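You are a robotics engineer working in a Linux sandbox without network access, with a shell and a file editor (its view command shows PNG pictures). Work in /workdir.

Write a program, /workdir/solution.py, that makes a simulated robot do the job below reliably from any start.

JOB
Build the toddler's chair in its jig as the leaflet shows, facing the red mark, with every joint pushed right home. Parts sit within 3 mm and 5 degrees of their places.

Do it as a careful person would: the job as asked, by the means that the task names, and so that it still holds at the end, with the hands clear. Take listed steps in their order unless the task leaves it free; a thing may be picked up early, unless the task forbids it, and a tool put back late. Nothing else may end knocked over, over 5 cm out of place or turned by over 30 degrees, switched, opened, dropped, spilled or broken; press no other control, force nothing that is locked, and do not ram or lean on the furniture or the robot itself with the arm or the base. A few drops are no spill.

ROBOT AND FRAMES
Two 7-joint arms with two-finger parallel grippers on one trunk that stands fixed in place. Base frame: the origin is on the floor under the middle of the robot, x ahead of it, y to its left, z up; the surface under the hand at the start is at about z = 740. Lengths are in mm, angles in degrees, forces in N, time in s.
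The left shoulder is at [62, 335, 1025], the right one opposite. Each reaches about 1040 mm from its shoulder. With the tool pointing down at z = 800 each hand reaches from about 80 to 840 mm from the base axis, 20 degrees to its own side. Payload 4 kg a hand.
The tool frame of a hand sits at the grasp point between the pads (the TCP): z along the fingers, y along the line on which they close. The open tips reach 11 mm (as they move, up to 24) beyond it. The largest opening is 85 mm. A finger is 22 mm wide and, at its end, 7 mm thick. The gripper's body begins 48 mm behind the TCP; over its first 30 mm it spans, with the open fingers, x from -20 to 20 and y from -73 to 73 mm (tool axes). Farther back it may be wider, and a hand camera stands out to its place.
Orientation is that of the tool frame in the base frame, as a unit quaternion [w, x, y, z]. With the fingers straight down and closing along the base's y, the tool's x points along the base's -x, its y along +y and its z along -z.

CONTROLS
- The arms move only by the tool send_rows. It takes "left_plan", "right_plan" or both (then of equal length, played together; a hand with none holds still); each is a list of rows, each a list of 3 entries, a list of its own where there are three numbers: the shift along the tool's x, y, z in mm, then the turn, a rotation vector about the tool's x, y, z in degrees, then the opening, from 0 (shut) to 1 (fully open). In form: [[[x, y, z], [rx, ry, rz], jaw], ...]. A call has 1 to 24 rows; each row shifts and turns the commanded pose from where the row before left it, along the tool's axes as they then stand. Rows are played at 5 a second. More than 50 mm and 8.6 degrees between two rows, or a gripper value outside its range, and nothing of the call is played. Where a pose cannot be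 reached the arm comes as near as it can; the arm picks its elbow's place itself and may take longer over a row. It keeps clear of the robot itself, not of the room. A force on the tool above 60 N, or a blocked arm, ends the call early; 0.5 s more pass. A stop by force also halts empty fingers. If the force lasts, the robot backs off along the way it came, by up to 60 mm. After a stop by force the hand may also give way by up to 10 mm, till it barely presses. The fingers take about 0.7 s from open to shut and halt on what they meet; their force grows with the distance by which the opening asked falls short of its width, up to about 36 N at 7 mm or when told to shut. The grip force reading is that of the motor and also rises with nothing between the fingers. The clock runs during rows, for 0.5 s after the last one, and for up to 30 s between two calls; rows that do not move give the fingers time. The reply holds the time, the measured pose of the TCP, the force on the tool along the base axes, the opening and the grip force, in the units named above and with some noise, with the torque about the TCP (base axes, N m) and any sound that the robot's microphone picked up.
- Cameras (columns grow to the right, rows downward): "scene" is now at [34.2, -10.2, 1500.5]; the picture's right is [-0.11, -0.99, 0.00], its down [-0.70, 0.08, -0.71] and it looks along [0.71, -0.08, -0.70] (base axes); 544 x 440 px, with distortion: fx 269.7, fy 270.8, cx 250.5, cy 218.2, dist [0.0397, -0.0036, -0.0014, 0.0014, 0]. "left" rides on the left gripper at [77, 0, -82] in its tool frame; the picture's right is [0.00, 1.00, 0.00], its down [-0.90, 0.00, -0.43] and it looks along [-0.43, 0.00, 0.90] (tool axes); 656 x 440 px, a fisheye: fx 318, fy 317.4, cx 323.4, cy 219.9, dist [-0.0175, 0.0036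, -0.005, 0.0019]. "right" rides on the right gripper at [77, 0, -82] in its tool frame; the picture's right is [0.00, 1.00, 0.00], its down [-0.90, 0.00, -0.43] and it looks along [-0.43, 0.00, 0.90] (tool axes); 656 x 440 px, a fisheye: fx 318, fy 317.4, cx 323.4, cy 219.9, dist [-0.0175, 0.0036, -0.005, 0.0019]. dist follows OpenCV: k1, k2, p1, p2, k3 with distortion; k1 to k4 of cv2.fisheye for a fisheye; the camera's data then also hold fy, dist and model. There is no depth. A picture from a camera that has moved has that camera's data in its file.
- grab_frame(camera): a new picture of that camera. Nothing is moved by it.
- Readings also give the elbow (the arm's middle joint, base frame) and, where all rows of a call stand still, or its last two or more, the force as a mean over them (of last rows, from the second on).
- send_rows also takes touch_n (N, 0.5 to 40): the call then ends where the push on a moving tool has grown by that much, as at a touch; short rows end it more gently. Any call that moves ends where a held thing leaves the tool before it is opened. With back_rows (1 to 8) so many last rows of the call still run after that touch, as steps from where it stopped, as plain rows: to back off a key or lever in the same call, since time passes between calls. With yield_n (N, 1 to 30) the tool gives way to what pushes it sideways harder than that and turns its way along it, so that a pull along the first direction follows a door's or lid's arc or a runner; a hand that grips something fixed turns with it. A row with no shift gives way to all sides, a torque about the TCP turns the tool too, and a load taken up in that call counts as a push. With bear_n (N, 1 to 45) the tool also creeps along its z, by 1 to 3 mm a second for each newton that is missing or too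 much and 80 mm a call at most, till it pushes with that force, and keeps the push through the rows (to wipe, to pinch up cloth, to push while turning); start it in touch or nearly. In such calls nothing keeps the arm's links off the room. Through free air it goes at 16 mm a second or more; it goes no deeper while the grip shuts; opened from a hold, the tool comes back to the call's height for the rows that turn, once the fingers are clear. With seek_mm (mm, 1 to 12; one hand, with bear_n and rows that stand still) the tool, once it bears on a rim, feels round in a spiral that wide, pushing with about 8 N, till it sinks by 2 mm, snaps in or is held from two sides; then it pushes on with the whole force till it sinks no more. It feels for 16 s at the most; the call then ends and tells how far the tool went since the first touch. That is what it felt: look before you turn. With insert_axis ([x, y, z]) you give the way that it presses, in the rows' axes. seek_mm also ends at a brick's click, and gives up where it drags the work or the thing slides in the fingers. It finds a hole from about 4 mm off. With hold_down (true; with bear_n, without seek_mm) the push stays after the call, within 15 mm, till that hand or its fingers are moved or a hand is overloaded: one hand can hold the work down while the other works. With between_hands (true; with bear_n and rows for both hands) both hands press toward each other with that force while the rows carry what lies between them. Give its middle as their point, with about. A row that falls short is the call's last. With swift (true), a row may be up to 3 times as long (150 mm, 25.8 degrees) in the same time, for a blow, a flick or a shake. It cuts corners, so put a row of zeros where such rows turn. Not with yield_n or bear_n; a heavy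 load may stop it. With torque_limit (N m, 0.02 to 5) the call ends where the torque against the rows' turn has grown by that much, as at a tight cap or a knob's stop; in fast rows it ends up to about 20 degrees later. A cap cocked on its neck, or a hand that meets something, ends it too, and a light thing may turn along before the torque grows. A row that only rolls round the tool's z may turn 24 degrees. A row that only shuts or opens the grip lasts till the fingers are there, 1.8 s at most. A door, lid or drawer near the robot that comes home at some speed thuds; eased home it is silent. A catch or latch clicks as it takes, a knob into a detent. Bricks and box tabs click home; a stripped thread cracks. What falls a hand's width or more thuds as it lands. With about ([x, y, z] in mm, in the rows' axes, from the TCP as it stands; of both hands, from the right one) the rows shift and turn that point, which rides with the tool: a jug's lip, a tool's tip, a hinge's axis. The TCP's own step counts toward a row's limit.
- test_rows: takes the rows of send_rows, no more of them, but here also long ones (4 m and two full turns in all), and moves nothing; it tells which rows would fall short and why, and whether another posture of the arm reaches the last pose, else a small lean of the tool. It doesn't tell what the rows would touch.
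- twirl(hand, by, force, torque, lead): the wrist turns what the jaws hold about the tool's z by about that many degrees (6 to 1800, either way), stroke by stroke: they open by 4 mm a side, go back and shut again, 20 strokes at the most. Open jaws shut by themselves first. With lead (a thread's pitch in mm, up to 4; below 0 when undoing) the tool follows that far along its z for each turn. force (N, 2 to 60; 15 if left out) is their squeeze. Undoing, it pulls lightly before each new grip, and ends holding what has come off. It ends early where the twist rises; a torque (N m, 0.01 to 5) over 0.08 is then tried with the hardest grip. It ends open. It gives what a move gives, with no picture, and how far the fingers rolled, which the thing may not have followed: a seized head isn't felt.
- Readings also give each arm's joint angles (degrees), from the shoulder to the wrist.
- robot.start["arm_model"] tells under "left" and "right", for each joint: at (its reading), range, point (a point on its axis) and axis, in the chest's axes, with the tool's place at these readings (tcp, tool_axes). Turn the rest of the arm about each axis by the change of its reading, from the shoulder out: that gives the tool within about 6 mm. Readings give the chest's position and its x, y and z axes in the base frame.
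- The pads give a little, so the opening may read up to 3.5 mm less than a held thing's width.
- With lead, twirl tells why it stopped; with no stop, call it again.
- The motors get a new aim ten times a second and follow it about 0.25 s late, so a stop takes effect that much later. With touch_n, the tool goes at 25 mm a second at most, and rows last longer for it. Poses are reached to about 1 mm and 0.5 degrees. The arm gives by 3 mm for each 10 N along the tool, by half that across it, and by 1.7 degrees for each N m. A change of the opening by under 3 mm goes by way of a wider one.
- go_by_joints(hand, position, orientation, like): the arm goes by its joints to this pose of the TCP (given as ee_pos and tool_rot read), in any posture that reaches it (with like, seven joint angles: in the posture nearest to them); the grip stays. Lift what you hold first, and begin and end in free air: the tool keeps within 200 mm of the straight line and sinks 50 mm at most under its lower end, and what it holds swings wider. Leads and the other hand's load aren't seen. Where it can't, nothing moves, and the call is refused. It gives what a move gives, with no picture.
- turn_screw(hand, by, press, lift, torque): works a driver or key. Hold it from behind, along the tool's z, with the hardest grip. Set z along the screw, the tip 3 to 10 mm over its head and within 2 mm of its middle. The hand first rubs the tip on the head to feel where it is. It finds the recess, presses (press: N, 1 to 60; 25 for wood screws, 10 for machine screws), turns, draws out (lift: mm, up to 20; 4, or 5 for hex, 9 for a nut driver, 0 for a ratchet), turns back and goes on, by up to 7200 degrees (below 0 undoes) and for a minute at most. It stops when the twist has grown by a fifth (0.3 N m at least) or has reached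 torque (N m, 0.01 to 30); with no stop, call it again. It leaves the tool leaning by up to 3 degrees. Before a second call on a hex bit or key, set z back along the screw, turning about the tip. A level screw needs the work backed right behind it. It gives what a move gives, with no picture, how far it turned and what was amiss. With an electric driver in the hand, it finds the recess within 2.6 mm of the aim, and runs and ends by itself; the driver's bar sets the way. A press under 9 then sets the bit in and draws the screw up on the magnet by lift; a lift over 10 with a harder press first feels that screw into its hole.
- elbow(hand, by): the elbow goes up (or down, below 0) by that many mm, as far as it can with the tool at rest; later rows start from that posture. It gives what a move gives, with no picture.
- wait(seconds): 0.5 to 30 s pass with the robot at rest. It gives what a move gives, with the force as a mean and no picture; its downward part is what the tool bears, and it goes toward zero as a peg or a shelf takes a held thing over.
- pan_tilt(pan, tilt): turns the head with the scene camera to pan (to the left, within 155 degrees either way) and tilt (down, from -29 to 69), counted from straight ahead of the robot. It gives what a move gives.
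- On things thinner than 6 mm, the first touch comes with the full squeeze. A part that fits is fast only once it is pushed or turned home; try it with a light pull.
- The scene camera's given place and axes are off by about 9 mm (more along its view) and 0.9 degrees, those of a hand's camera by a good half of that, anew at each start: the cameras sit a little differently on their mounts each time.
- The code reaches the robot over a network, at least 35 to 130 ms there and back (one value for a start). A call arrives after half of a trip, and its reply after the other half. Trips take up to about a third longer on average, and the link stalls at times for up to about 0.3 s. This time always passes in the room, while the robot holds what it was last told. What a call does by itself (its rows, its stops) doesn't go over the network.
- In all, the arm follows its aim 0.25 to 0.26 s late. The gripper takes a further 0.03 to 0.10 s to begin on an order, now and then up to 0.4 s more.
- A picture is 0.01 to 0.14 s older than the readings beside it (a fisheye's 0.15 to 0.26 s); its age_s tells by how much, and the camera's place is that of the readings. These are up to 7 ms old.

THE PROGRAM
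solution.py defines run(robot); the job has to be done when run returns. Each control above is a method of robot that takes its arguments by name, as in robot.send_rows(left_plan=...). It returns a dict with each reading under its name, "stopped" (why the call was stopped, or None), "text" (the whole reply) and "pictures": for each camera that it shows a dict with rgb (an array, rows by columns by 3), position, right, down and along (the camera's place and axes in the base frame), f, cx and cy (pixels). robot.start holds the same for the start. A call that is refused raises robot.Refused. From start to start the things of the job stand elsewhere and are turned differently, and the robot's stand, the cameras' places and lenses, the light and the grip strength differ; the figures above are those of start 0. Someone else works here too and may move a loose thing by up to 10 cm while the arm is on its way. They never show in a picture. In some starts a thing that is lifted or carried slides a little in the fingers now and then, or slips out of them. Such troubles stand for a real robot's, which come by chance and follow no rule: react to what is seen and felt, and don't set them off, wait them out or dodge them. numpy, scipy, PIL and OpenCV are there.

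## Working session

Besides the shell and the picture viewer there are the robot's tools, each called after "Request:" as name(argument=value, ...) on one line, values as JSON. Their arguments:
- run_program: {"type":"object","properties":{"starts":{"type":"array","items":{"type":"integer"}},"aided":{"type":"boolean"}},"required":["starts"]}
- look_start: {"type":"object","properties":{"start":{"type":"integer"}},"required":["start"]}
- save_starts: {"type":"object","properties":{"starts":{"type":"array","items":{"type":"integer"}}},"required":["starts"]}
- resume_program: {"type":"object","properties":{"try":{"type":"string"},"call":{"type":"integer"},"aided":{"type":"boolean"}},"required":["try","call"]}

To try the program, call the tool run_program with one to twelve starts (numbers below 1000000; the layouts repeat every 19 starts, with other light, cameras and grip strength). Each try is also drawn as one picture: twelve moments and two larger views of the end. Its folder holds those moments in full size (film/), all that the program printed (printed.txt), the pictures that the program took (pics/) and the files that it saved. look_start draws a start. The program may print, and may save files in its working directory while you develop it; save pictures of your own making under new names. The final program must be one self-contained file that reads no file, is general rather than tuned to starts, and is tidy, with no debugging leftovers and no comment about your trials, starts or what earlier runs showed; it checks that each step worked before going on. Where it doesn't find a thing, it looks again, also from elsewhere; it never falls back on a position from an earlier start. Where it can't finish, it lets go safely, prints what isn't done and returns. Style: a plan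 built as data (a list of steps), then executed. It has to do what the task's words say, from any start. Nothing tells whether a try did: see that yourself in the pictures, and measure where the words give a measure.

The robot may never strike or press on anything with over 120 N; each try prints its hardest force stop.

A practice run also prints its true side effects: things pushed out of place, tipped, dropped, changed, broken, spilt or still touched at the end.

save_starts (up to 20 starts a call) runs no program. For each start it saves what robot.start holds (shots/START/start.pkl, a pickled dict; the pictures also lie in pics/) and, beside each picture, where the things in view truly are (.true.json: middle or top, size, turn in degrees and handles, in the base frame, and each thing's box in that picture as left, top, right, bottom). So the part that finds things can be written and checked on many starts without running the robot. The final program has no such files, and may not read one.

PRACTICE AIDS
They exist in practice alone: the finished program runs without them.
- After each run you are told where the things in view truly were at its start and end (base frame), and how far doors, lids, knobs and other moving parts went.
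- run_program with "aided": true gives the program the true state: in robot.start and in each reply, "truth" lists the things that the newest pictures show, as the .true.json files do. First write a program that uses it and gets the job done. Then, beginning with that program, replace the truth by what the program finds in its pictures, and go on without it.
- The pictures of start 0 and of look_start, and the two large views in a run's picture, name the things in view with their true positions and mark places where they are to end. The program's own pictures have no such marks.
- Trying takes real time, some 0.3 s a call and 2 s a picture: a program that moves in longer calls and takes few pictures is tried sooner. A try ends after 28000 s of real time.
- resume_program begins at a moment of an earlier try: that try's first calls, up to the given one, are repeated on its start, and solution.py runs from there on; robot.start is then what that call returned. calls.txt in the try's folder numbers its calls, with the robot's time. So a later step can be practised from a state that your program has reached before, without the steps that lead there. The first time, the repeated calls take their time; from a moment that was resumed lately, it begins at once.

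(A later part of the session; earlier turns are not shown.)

View /workdir/tmp/a.png

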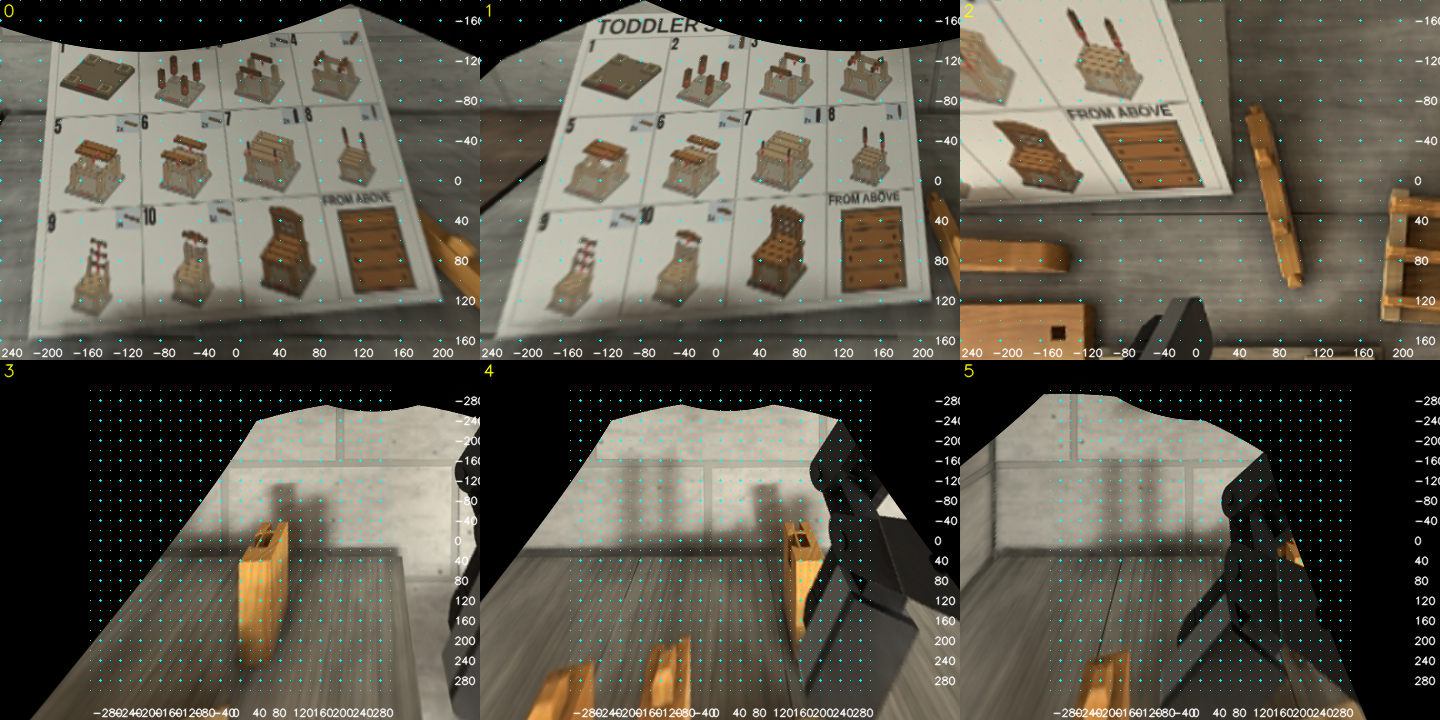

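Request:
run_program(starts=[1,2,3,4,5,6,7,8,9])

```text
start 1: the program crashed; ended at 49 s after 28 calls; force stops 0; side effects: none; picture: runs/008_start1/film.png
truly, at the start (base frame, mm): slotted leg middle [411.0, -134.0, 805.0], turned -178.0 degrees; slotted leg middle [431.0, -271.0, 805.0], turned -76.0 degrees; slotted leg middle [543.0, -526.0, 805.0], turned 62.0 degrees; slotted leg middle [632.0, -267.0, 805.0], turned 6.0 degrees; plain rail middle [524.0, -274.0, 757.0], turned -91.0 degrees; plain rail middle [575.0, -246.0, 757.0], turned -95.0 degrees; pinned rail middle [432.0, -481.0, 765.0], turned 123.0 degrees; pinned rail middle [774.0, -27.0, 765.0], turned 75.0 degrees; seat board middle [470.0, 318.0, 748.0], turned -90.0 degrees; seat board middle [552.0, 284.0, 748.0], turned -92.0 degrees; seat board middle [643.0, 326.0, 748.0], turned -91.0 degrees; seat board middle [727.0, 354.0, 748.0], turned 86.0 degrees; square peg middle [564.0, -445.0, 793.0], turned -87.0 degrees; square peg middle [618.0, -442.0, 793.0], turned -87.0 degrees; grooved post middle [693.0, -439.0, 844.0], turned -87.0 degrees; grooved post middle [758.0, -436.0, 844.0], turned 93.0 degrees
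truly, at the end (base frame, mm): slotted leg middle [411.0, -134.0, 805.0], turned -178.0 degrees; slotted leg middle [431.0, -271.0, 805.0], turned -76.0 degrees; slotted leg middle [543.0, -526.0, 805.0], turned 62.0 degrees; slotted leg middle [632.0, -267.0, 805.0], turned 6.0 degrees; plain rail middle [524.0, -274.0, 757.0], turned -91.0 degrees; plain rail middle [575.0, -246.0, 757.0], turned -95.0 degrees; pinned rail middle [432.0, -481.0, 765.0], turned 123.0 degrees; pinned rail middle [774.0, -27.0, 765.0], turned 75.0 degrees; seat board middle [470.0, 318.0, 748.0], turned -90.0 degrees; seat board middle [552.0, 284.0, 748.0], turned -92.0 degrees; seat board middle [643.0, 326.0, 748.0], turned -91.0 degrees; seat board middle [727.0, 354.0, 748.0], turned 86.0 degrees; square peg middle [564.0, -445.0, 793.0], turned -87.0 degrees; square peg middle [618.0, -442.0, 793.0], turned -87.0 degrees; grooved post middle [693.0, -439.0, 844.0], turned -87.0 degrees; grooved post middle [758.0, -436.0, 844.0], turned 93.0 degrees
real 66 in calls 63 cpu 4
Traceback (most recent call last):
  File "solution.py", line 923, in run
    try: _run(REC)
         ~~~~^^^^^
  File "solution.py", line 900, in run
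    h.park()
    ~~~~~~^^
  File "solution.py", line 872, in park
    self.travel(Stance(arm_at(self.side, joints)[0], joints))
    ~~~~~~~~~~~^^^^^^^^^^^^^^^^^^^^^^^^^^^^^^^^^^^^^^^^^^^^^^
  File "solution.py", line 864, in travel
    raise Trouble(f"the {self.name} arm has no clear way")
<run_path>.Trouble: the right arm has no clear way

start 2: the program crashed; ended at 56 s after 28 calls; force stops 0; side effects: none; picture: runs/008_start2/film.png
truly, at the start (base frame, mm): slotted leg middle [359.0, -153.0, 805.0], turned -138.0 degrees; slotted leg middle [431.0, -200.0, 805.0], turned 171.0 degrees; slotted leg middle [472.0, -286.0, 805.0], turned -11.0 degrees; slotted leg middle [386.0, -332.0, 805.0], turned -98.0 degrees; plain rail middle [793.0, -119.0, 757.0], turned 172.0 degrees; plain rail middle [535.0, -275.0, 757.0], turned -94.0 degrees; pinned rail middle [584.0, -254.0, 765.0], turned -93.0 degrees; pinned rail middle [651.0, -283.0, 765.0], turned -83.0 degrees; seat board middle [390.0, 318.0, 748.0], turned -94.0 degrees; seat board middle [500.0, 286.0, 748.0], turned -91.0 degrees; seat board middle [596.0, 328.0, 748.0], turned -90.0 degrees; seat board middle [682.0, 314.0, 748.0], turned -91.0 degrees; square peg middle [485.0, -419.0, 793.0], turned -90.0 degrees; square peg middle [540.0, -419.0, 793.0], turned -90.0 degrees; grooved post middle [615.0, -418.0, 844.0], turned -90.0 degrees; grooved post middle [680.0, -418.0, 844.0], turned 90.0 degrees
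truly, at the end (base frame, mm): slotted leg middle [359.0, -153.0, 805.0], turned -138.0 degrees; slotted leg middle [431.0, -200.0, 805.0], turned 171.0 degrees; slotted leg middle [472.0, -286.0, 805.0], turned -11.0 degrees; slotted leg middle [386.0, -332.0, 805.0], turned -98.0 degrees; plain rail middle [793.0, -119.0, 757.0], turned 172.0 degrees; plain rail middle [535.0, -275.0, 757.0], turned -94.0 degrees; pinned rail middle [584.0, -254.0, 765.0], turned -93.0 degrees; pinned rail middle [651.0, -283.0, 765.0], turned -83.0 degrees; seat board middle [390.0, 318.0, 748.0], turned -94.0 degrees; seat board middle [500.0, 286.0, 748.0], turned -91.0 degrees; seat board middle [596.0, 328.0, 748.0], turned -90.0 degrees; seat board middle [682.0, 314.0, 748.0], turned -91.0 degrees; square peg middle [485.0, -419.0, 793.0], turned -90.0 degrees; square peg middle [540.0, -419.0, 793.0], turned -90.0 degrees; grooved post middle [615.0, -418.0, 844.0], turned -90.0 degrees; grooved post middle [680.0, -418.0, 844.0], turned 90.0 degrees
real 78 in calls 74 cpu 4
Traceback (most recent call last):
  File "solution.py", line 923, in run
    try: _run(REC)
         ~~~~^^^^^
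  File "solution.py", line 900, in run
    h.park()
    ~~~~~~^^
  File "solution.py", line 872, in park
    self.travel(Stance(arm_at(self.side, joints)[0], joints))
    ~~~~~~~~~~~^^^^^^^^^^^^^^^^^^^^^^^^^^^^^^^^^^^^^^^^^^^^^^
  File "solution.py", line 864, in travel
    raise Trouble(f"the {self.name} arm has no clear way")
<run_path>.Trouble: the right arm has no clear way

start 3: the program crashed; ended at 50 s after 28 calls; force stops 0; side effects: none; picture: runs/008_start3/film.png
truly, at the start (base frame, mm): slotted leg middle [454.0, -16.0, 805.0], turned -77.0 degrees; slotted leg middle [493.0, -186.0, 805.0], turned -53.0 degrees; slotted leg middle [739.0, -331.0, 805.0], turned 33.0 degrees; slotted leg middle [474.0, -286.0, 805.0], turned 132.0 degrees; plain rail middle [585.0, -267.0, 757.0], turned -109.0 degrees; plain rail middle [487.0, -414.0, 757.0], turned -83.0 degrees; pinned rail middle [669.0, -269.0, 765.0], turned 101.0 degrees; pinned rail middle [692.0, -530.0, 765.0], turned -1.0 degrees; seat board middle [479.0, 312.0, 748.0], turned -89.0 degrees; seat board middle [575.0, 316.0, 748.0], turned -94.0 degrees; seat board middle [679.0, 365.0, 748.0], turned 101.0 degrees; seat board middle [785.0, 374.0, 748.0], turned 91.0 degrees; square peg middle [595.0, -430.0, 793.0], turned -90.0 degrees; square peg middle [650.0, -430.0, 793.0], turned -90.0 degrees; grooved post middle [725.0, -430.0, 844.0], turned -90.0 degrees; grooved post middle [790.0, -430.0, 844.0], turned 90.0 degrees
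truly, at the end (base frame, mm): slotted leg middle [454.0, -16.0, 805.0], turned -77.0 degrees; slotted leg middle [493.0, -186.0, 805.0], turned -53.0 degrees; slotted leg middle [739.0, -331.0, 805.0], turned 33.0 degrees; slotted leg middle [474.0, -286.0, 805.0], turned 132.0 degrees; plain rail middle [585.0, -267.0, 757.0], turned -109.0 degrees; plain rail middle [487.0, -414.0, 757.0], turned -83.0 degrees; pinned rail middle [669.0, -269.0, 765.0], turned 101.0 degrees; pinned rail middle [692.0, -530.0, 765.0], turned -1.0 degrees; seat board middle [479.0, 312.0, 748.0], turned -89.0 degrees; seat board middle [575.0, 316.0, 748.0], turned -94.0 degrees; seat board middle [679.0, 365.0, 748.0], turned 101.0 degrees; seat board middle [785.0, 374.0, 748.0], turned 91.0 degrees; square peg middle [595.0, -430.0, 793.0], turned -90.0 degrees; square peg middle [650.0, -430.0, 793.0], turned -90.0 degrees; grooved post middle [725.0, -430.0, 844.0], turned -90.0 degrees; grooved post middle [790.0, -430.0, 844.0], turned 90.0 degrees
real 67 in calls 64 cpu 4
Traceback (most recent call last):
  File "solution.py", line 923, in run
    try: _run(REC)
         ~~~~^^^^^
  File "solution.py", line 900, in run
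    h.park()
    ~~~~~~^^
  File "solution.py", line 872, in park
    self.travel(Stance(arm_at(self.side, joints)[0], joints))
    ~~~~~~~~~~~^^^^^^^^^^^^^^^^^^^^^^^^^^^^^^^^^^^^^^^^^^^^^^
  File "solution.py", line 864, in travel
    raise Trouble(f"the {self.name} arm has no clear way")
<run_path>.Trouble: the right arm has no clear way

start 4: the program crashed; ended at 49 s after 28 calls; force stops 0; side effects: none; picture: runs/008_start4/film.png
truly, at the start (base frame, mm): slotted leg middle [472.0, -213.0, 805.0], turned -150.0 degrees; slotted leg middle [442.0, -323.0, 805.0], turned -137.0 degrees; slotted leg middle [658.0, -539.0, 805.0], turned -168.0 degrees; slotted leg middle [454.0, -491.0, 805.0], turned 134.0 degrees; plain rail middle [376.0, -263.0, 757.0], turned 80.0 degrees; plain rail middle [563.0, -292.0, 757.0], turned 98.0 degrees; pinned rail middle [735.0, 12.0, 765.0], turned 111.0 degrees; pinned rail middle [654.0, -278.0, 765.0], turned -95.0 degrees; seat board middle [384.0, 297.0, 748.0], turned -91.0 degrees; seat board middle [467.0, 308.0, 748.0], turned -90.0 degrees; seat board middle [580.0, 351.0, 748.0], turned 85.0 degrees; seat board middle [676.0, 336.0, 748.0], turned -92.0 degrees; square peg middle [539.0, -451.0, 793.0], turned -87.0 degrees; square peg middle [594.0, -448.0, 793.0], turned -87.0 degrees; grooved post middle [669.0, -444.0, 844.0], turned -87.0 degrees; grooved post middle [734.0, -441.0, 844.0], turned 93.0 degrees
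truly, at the end (base frame, mm): slotted leg middle [472.0, -213.0, 805.0], turned -150.0 degrees; slotted leg middle [442.0, -323.0, 805.0], turned -137.0 degrees; slotted leg middle [658.0, -539.0, 805.0], turned -168.0 degrees; slotted leg middle [454.0, -491.0, 805.0], turned 134.0 degrees; plain rail middle [376.0, -263.0, 757.0], turned 80.0 degrees; plain rail middle [563.0, -292.0, 757.0], turned 98.0 degrees; pinned rail middle [735.0, 12.0, 765.0], turned 111.0 degrees; pinned rail middle [654.0, -278.0, 765.0], turned -95.0 degrees; seat board middle [384.0, 297.0, 748.0], turned -91.0 degrees; seat board middle [467.0, 308.0, 748.0], turned -90.0 degrees; seat board middle [580.0, 351.0, 748.0], turned 85.0 degrees; seat board middle [676.0, 336.0, 748.0], turned -92.0 degrees; square peg middle [539.0, -451.0, 793.0], turned -87.0 degrees; square peg middle [594.0, -448.0, 793.0], turned -87.0 degrees; grooved post middle [669.0, -444.0, 844.0], turned -87.0 degrees; grooved post middle [734.0, -441.0, 844.0], turned 93.0 degrees
real 65 in calls 62 cpu 3
Traceback (most recent call last):
  File "solution.py", line 923, in run
    try: _run(REC)
         ~~~~^^^^^
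  File "solution.py", line 900, in run
    h.park()
    ~~~~~~^^
  File "solution.py", line 872, in park
    self.travel(Stance(arm_at(self.side, joints)[0], joints))
    ~~~~~~~~~~~^^^^^^^^^^^^^^^^^^^^^^^^^^^^^^^^^^^^^^^^^^^^^^
  File "solution.py", line 864, in travel
    raise Trouble(f"the {self.name} arm has no clear way")
<run_path>.Trouble: the right arm has no clear way

start 5: the program crashed; ended at 53 s after 28 calls; force stops 0; side effects: none; picture: runs/008_start5/film.png
truly, at the start (base frame, mm): slotted leg middle [407.0, -149.0, 805.0], turned 77.0 degrees; slotted leg middle [620.0, -438.0, 805.0], turned -13.0 degrees; slotted leg middle [434.0, -424.0, 805.0], turned -176.0 degrees; slotted leg middle [412.0, -250.0, 805.0], turned -107.0 degrees; plain rail middle [468.0, -195.0, 757.0], turned -89.0 degrees; plain rail middle [542.0, -167.0, 757.0], turned -81.0 degrees; pinned rail middle [622.0, -139.0, 765.0], turned 83.0 degrees; pinned rail middle [745.0, 197.0, 765.0], turned 68.0 degrees; seat board middle [382.0, 388.0, 748.0], turned -92.0 degrees; seat board middle [460.0, 391.0, 748.0], turned -90.0 degrees; seat board middle [566.0, 428.0, 748.0], turned -83.0 degrees; seat board middle [680.0, 437.0, 748.0], turned -91.0 degrees; square peg middle [507.0, -334.0, 793.0], turned -93.0 degrees; square peg middle [562.0, -337.0, 793.0], turned -93.0 degrees; grooved post middle [637.0, -340.0, 844.0], turned -93.0 degrees; grooved post middle [702.0, -343.0, 844.0], turned 87.0 degrees
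truly, at the end (base frame, mm): slotted leg middle [407.0, -149.0, 805.0], turned 77.0 degrees; slotted leg middle [620.0, -438.0, 805.0], turned -13.0 degrees; slotted leg middle [434.0, -424.0, 805.0], turned -176.0 degrees; slotted leg middle [412.0, -250.0, 805.0], turned -107.0 degrees; plain rail middle [468.0, -195.0, 757.0], turned -89.0 degrees; plain rail middle [542.0, -167.0, 757.0], turned -81.0 degrees; pinned rail middle [622.0, -139.0, 765.0], turned 83.0 degrees; pinned rail middle [745.0, 197.0, 765.0], turned 68.0 degrees; seat board middle [382.0, 388.0, 748.0], turned -92.0 degrees; seat board middle [460.0, 391.0, 748.0], turned -90.0 degrees; seat board middle [566.0, 428.0, 748.0], turned -83.0 degrees; seat board middle [680.0, 437.0, 748.0], turned -91.0 degrees; square peg middle [507.0, -334.0, 793.0], turned -93.0 degrees; square peg middle [562.0, -337.0, 793.0], turned -93.0 degrees; grooved post middle [637.0, -340.0, 844.0], turned -93.0 degrees; grooved post middle [702.0, -343.0, 844.0], turned 87.0 degrees
real 69 in calls 66 cpu 4
Traceback (most recent call last):
  File "solution.py", line 923, in run
    try: _run(REC)
         ~~~~^^^^^
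  File "solution.py", line 900, in run
    h.park()
    ~~~~~~^^
  File "solution.py", line 872, in park
    self.travel(Stance(arm_at(self.side, joints)[0], joints))
    ~~~~~~~~~~~^^^^^^^^^^^^^^^^^^^^^^^^^^^^^^^^^^^^^^^^^^^^^^
  File "solution.py", line 864, in travel
    raise Trouble(f"the {self.name} arm has no clear way")
<run_path>.Trouble: the right arm has no clear way

start 6: the program crashed; ended at 52 s after 28 calls; force stops 0; side effects: none; picture: runs/008_start6/film.png
truly, at the start (base frame, mm): slotted leg middle [410.0, -168.0, 805.0], turned -150.0 degrees; slotted leg middle [679.0, -263.0, 805.0], turned 159.0 degrees; slotted leg middle [749.0, -539.0, 805.0], turned -23.0 degrees; slotted leg middle [437.0, -285.0, 805.0], turned -114.0 degrees; plain rail middle [507.0, -290.0, 757.0], turned -88.0 degrees; plain rail middle [615.0, -303.0, 757.0], turned -97.0 degrees; pinned rail middle [774.0, 7.0, 765.0], turned 88.0 degrees; pinned rail middle [971.0, -330.0, 765.0], turned 44.0 degrees; seat board middle [459.0, 308.0, 748.0], turned -95.0 degrees; seat board middle [554.0, 255.0, 748.0], turned -89.0 degrees; seat board middle [638.0, 256.0, 748.0], turned -89.0 degrees; seat board middle [726.0, 236.0, 748.0], turned -90.0 degrees; square peg middle [480.0, -505.0, 793.0], turned -77.0 degrees; square peg middle [534.0, -492.0, 793.0], turned -77.0 degrees; grooved post middle [606.0, -475.0, 844.0], turned -77.0 degrees; grooved post middle [670.0, -460.0, 844.0], turned 103.0 degrees
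truly, at the end (base frame, mm): slotted leg middle [410.0, -168.0, 805.0], turned -150.0 degrees; slotted leg middle [679.0, -263.0, 805.0], turned 159.0 degrees; slotted leg middle [749.0, -539.0, 805.0], turned -23.0 degrees; slotted leg middle [437.0, -285.0, 805.0], turned -114.0 degrees; plain rail middle [507.0, -290.0, 757.0], turned -88.0 degrees; plain rail middle [615.0, -303.0, 757.0], turned -97.0 degrees; pinned rail middle [774.0, 7.0, 765.0], turned 88.0 degrees; pinned rail middle [971.0, -330.0, 765.0], turned 44.0 degrees; seat board middle [459.0, 308.0, 748.0], turned -95.0 degrees; seat board middle [554.0, 255.0, 748.0], turned -89.0 degrees; seat board middle [638.0, 256.0, 748.0], turned -89.0 degrees; seat board middle [726.0, 236.0, 748.0], turned -90.0 degrees; square peg middle [480.0, -505.0, 793.0], turned -77.0 degrees; square peg middle [534.0, -492.0, 793.0], turned -77.0 degrees; grooved post middle [606.0, -475.0, 844.0], turned -77.0 degrees; grooved post middle [670.0, -460.0, 844.0], turned 103.0 degrees
real 68 in calls 65 cpu 4
Traceback (most recent call last):
  File "solution.py", line 923, in run
    try: _run(REC)
         ~~~~^^^^^
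  File "solution.py", line 900, in run
    h.park()
    ~~~~~~^^
  File "solution.py", line 872, in park
    self.travel(Stance(arm_at(self.side, joints)[0], joints))
    ~~~~~~~~~~~^^^^^^^^^^^^^^^^^^^^^^^^^^^^^^^^^^^^^^^^^^^^^^
  File "solution.py", line 864, in travel
    raise Trouble(f"the {self.name} arm has no clear way")
<run_path>.Trouble: the right arm has no clear way

start 7: the program crashed; ended at 54 s after 28 calls; force stops 0; side effects: none; picture: runs/008_start7/film.png
truly, at the start (base frame, mm): slotted leg middle [398.0, -139.0, 805.0], turned -29.0 degrees; slotted leg middle [361.0, 27.0, 805.0], turned -44.0 degrees; slotted leg middle [401.0, -226.0, 805.0], turned 28.0 degrees; slotted leg middle [458.0, -432.0, 805.0], turned -56.0 degrees; plain rail middle [459.0, -173.0, 757.0], turned -87.0 degrees; plain rail middle [572.0, -178.0, 757.0], turned -94.0 degrees; pinned rail middle [615.0, -185.0, 765.0], turned 86.0 degrees; pinned rail middle [851.0, -88.0, 765.0], turned -88.0 degrees; seat board middle [390.0, 403.0, 748.0], turned -92.0 degrees; seat board middle [507.0, 469.0, 748.0], turned -89.0 degrees; seat board middle [585.0, 395.0, 748.0], turned -89.0 degrees; seat board middle [669.0, 384.0, 748.0], turned -90.0 degrees; square peg middle [495.0, -330.0, 793.0], turned -90.0 degrees; square peg middle [550.0, -330.0, 793.0], turned -90.0 degrees; grooved post middle [625.0, -330.0, 844.0], turned -90.0 degrees; grooved post middle [690.0, -330.0, 844.0], turned 90.0 degrees
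truly, at the end (base frame, mm): slotted leg middle [398.0, -139.0, 805.0], turned -29.0 degrees; slotted leg middle [361.0, 27.0, 805.0], turned -44.0 degrees; slotted leg middle [401.0, -226.0, 805.0], turned 28.0 degrees; slotted leg middle [458.0, -432.0, 805.0], turned -56.0 degrees; plain rail middle [459.0, -173.0, 757.0], turned -87.0 degrees; plain rail middle [572.0, -178.0, 757.0], turned -94.0 degrees; pinned rail middle [615.0, -185.0, 765.0], turned 86.0 degrees; pinned rail middle [851.0, -88.0, 765.0], turned -88.0 degrees; seat board middle [390.0, 403.0, 748.0], turned -92.0 degrees; seat board middle [507.0, 469.0, 748.0], turned -89.0 degrees; seat board middle [585.0, 395.0, 748.0], turned -89.0 degrees; seat board middle [669.0, 384.0, 748.0], turned -90.0 degrees; square peg middle [495.0, -330.0, 793.0], turned -90.0 degrees; square peg middle [550.0, -330.0, 793.0], turned -90.0 degrees; grooved post middle [625.0, -330.0, 844.0], turned -90.0 degrees; grooved post middle [690.0, -330.0, 844.0], turned 90.0 degrees
real 80 in calls 76 cpu 4
Traceback (most recent call last):
  File "solution.py", line 923, in run
    try: _run(REC)
         ~~~~^^^^^
  File "solution.py", line 900, in run
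    h.park()
    ~~~~~~^^
  File "solution.py", line 872, in park
    self.travel(Stance(arm_at(self.side, joints)[0], joints))
    ~~~~~~~~~~~^^^^^^^^^^^^^^^^^^^^^^^^^^^^^^^^^^^^^^^^^^^^^^
  File "solution.py", line 864, in travel
    raise Trouble(f"the {self.name} arm has no clear way")
<run_path>.Trouble: the right arm has no clear way

start 8: the program crashed; ended at 57 s after 29 calls; force stops 0; side effects: none; picture: runs/008_start8/film.png
truly, at the start (base frame, mm): slotted leg middle [404.0, -158.0, 805.0], turned -49.0 degrees; slotted leg middle [392.0, -226.0, 805.0], turned 155.0 degrees; slotted leg middle [405.0, -412.0, 805.0], turned -121.0 degrees; slotted leg middle [415.0, -541.0, 805.0], turned -131.0 degrees; plain rail middle [533.0, -267.0, 757.0], turned 34.0 degrees; plain rail middle [729.0, -516.0, 757.0], turned 6.0 degrees; pinned rail middle [794.0, -64.0, 765.0], turned -32.0 degrees; pinned rail middle [854.0, -266.0, 765.0], turned -53.0 degrees; seat board middle [405.0, 342.0, 748.0], turned -89.0 degrees; seat board middle [493.0, 294.0, 748.0], turned -97.0 degrees; seat board middle [595.0, 335.0, 748.0], turned -91.0 degrees; seat board middle [673.0, 305.0, 748.0], turned -89.0 degrees; square peg middle [490.0, -426.0, 793.0], turned -84.0 degrees; square peg middle [545.0, -420.0, 793.0], turned -84.0 degrees; grooved post middle [620.0, -413.0, 844.0], turned -84.0 degrees; grooved post middle [684.0, -407.0, 844.0], turned 96.0 degrees
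truly, at the end (base frame, mm): slotted leg middle [404.0, -158.0, 805.0], turned -49.0 degrees; slotted leg middle [392.0, -226.0, 805.0], turned 155.0 degrees; slotted leg middle [405.0, -412.0, 805.0], turned -121.0 degrees; slotted leg middle [415.0, -541.0, 805.0], turned -131.0 degrees; plain rail middle [533.0, -267.0, 757.0], turned 34.0 degrees; plain rail middle [729.0, -516.0, 757.0], turned 6.0 degrees; pinned rail middle [794.0, -64.0, 765.0], turned -32.0 degrees; pinned rail middle [854.0, -266.0, 765.0], turned -53.0 degrees; seat board middle [405.0, 342.0, 748.0], turned -89.0 degrees; seat board middle [493.0, 294.0, 748.0], turned -97.0 degrees; seat board middle [595.0, 335.0, 748.0], turned -91.0 degrees; seat board middle [673.0, 305.0, 748.0], turned -89.0 degrees; square peg middle [490.0, -426.0, 793.0], turned -84.0 degrees; square peg middle [545.0, -420.0, 793.0], turned -84.0 degrees; grooved post middle [620.0, -413.0, 844.0], turned -84.0 degrees; grooved post middle [684.0, -407.0, 844.0], turned 96.0 degrees
real 85 in calls 80 cpu 4
Traceback (most recent call last):
  File "solution.py", line 923, in run
    try: _run(REC)
         ~~~~^^^^^
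  File "solution.py", line 900, in run
    h.park()
    ~~~~~~^^
  File "solution.py", line 872, in park
    self.travel(Stance(arm_at(self.side, joints)[0], joints))
    ~~~~~~~~~~~^^^^^^^^^^^^^^^^^^^^^^^^^^^^^^^^^^^^^^^^^^^^^^
  File "solution.py", line 864, in travel
    raise Trouble(f"the {self.name} arm has no clear way")
<run_path>.Trouble: the right arm has no clear way

start 9: the program crashed; ended at 51 s after 28 calls; force stops 0; side effects: none; picture: runs/008_start9/film.png
truly, at the start (base frame, mm): slotted leg middle [361.0, 54.0, 805.0], turned 132.0 degrees; slotted leg middle [389.0, -277.0, 805.0], turned -21.0 degrees; slotted leg middle [601.0, -536.0, 805.0], turned -135.0 degrees; slotted leg middle [404.0, -397.0, 805.0], turned -155.0 degrees; plain rail middle [475.0, -248.0, 757.0], turned -97.0 degrees; plain rail middle [529.0, -261.0, 757.0], turned -90.0 degrees; pinned rail middle [876.0, -89.0, 765.0], turned -78.0 degrees; pinned rail middle [576.0, -271.0, 765.0], turned 87.0 degrees; seat board middle [393.0, 264.0, 748.0], turned -93.0 degrees; seat board middle [496.0, 319.0, 748.0], turned -93.0 degrees; seat board middle [592.0, 330.0, 748.0], turned -94.0 degrees; seat board middle [673.0, 305.0, 748.0], turned -89.0 degrees; square peg middle [492.0, -427.0, 793.0], turned -99.0 degrees; square peg middle [546.0, -435.0, 793.0], turned -99.0 degrees; grooved post middle [620.0, -447.0, 844.0], turned -99.0 degrees; grooved post middle [684.0, -457.0, 844.0], turned 81.0 degrees
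truly, at the end (base frame, mm): slotted leg middle [361.0, 54.0, 805.0], turned 132.0 degrees; slotted leg middle [389.0, -277.0, 805.0], turned -21.0 degrees; slotted leg middle [601.0, -536.0, 805.0], turned -135.0 degrees; slotted leg middle [404.0, -397.0, 805.0], turned -155.0 degrees; plain rail middle [475.0, -248.0, 757.0], turned -97.0 degrees; plain rail middle [529.0, -261.0, 757.0], turned -90.0 degrees; pinned rail middle [876.0, -89.0, 765.0], turned -78.0 degrees; pinned rail middle [576.0, -271.0, 765.0], turned 87.0 degrees; seat board middle [393.0, 264.0, 748.0], turned -93.0 degrees; seat board middle [496.0, 319.0, 748.0], turned -93.0 degrees; seat board middle [592.0, 330.0, 748.0], turned -94.0 degrees; seat board middle [673.0, 305.0, 748.0], turned -89.0 degrees; square peg middle [492.0, -427.0, 793.0], turned -99.0 degrees; square peg middle [546.0, -435.0, 793.0], turned -99.0 degrees; grooved post middle [620.0, -447.0, 844.0], turned -99.0 degrees; grooved post middle [684.0, -457.0, 844.0], turned 81.0 degrees
real 77 in calls 73 cpu 4
Traceback (most recent call last):
  File "solution.py", line 923, in run
    try: _run(REC)
         ~~~~^^^^^
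  File "solution.py", line 900, in run
    h.park()
    ~~~~~~^^
  File "solution.py", line 872, in park
    self.travel(Stance(arm_at(self.side, joints)[0], joints))
    ~~~~~~~~~~~^^^^^^^^^^^^^^^^^^^^^^^^^^^^^^^^^^^^^^^^^^^^^^
  File "solution.py", line 864, in travel
    raise Trouble(f"the {self.name} arm has no clear way")
<run_path>.Trouble: the right arm has no clear way
```

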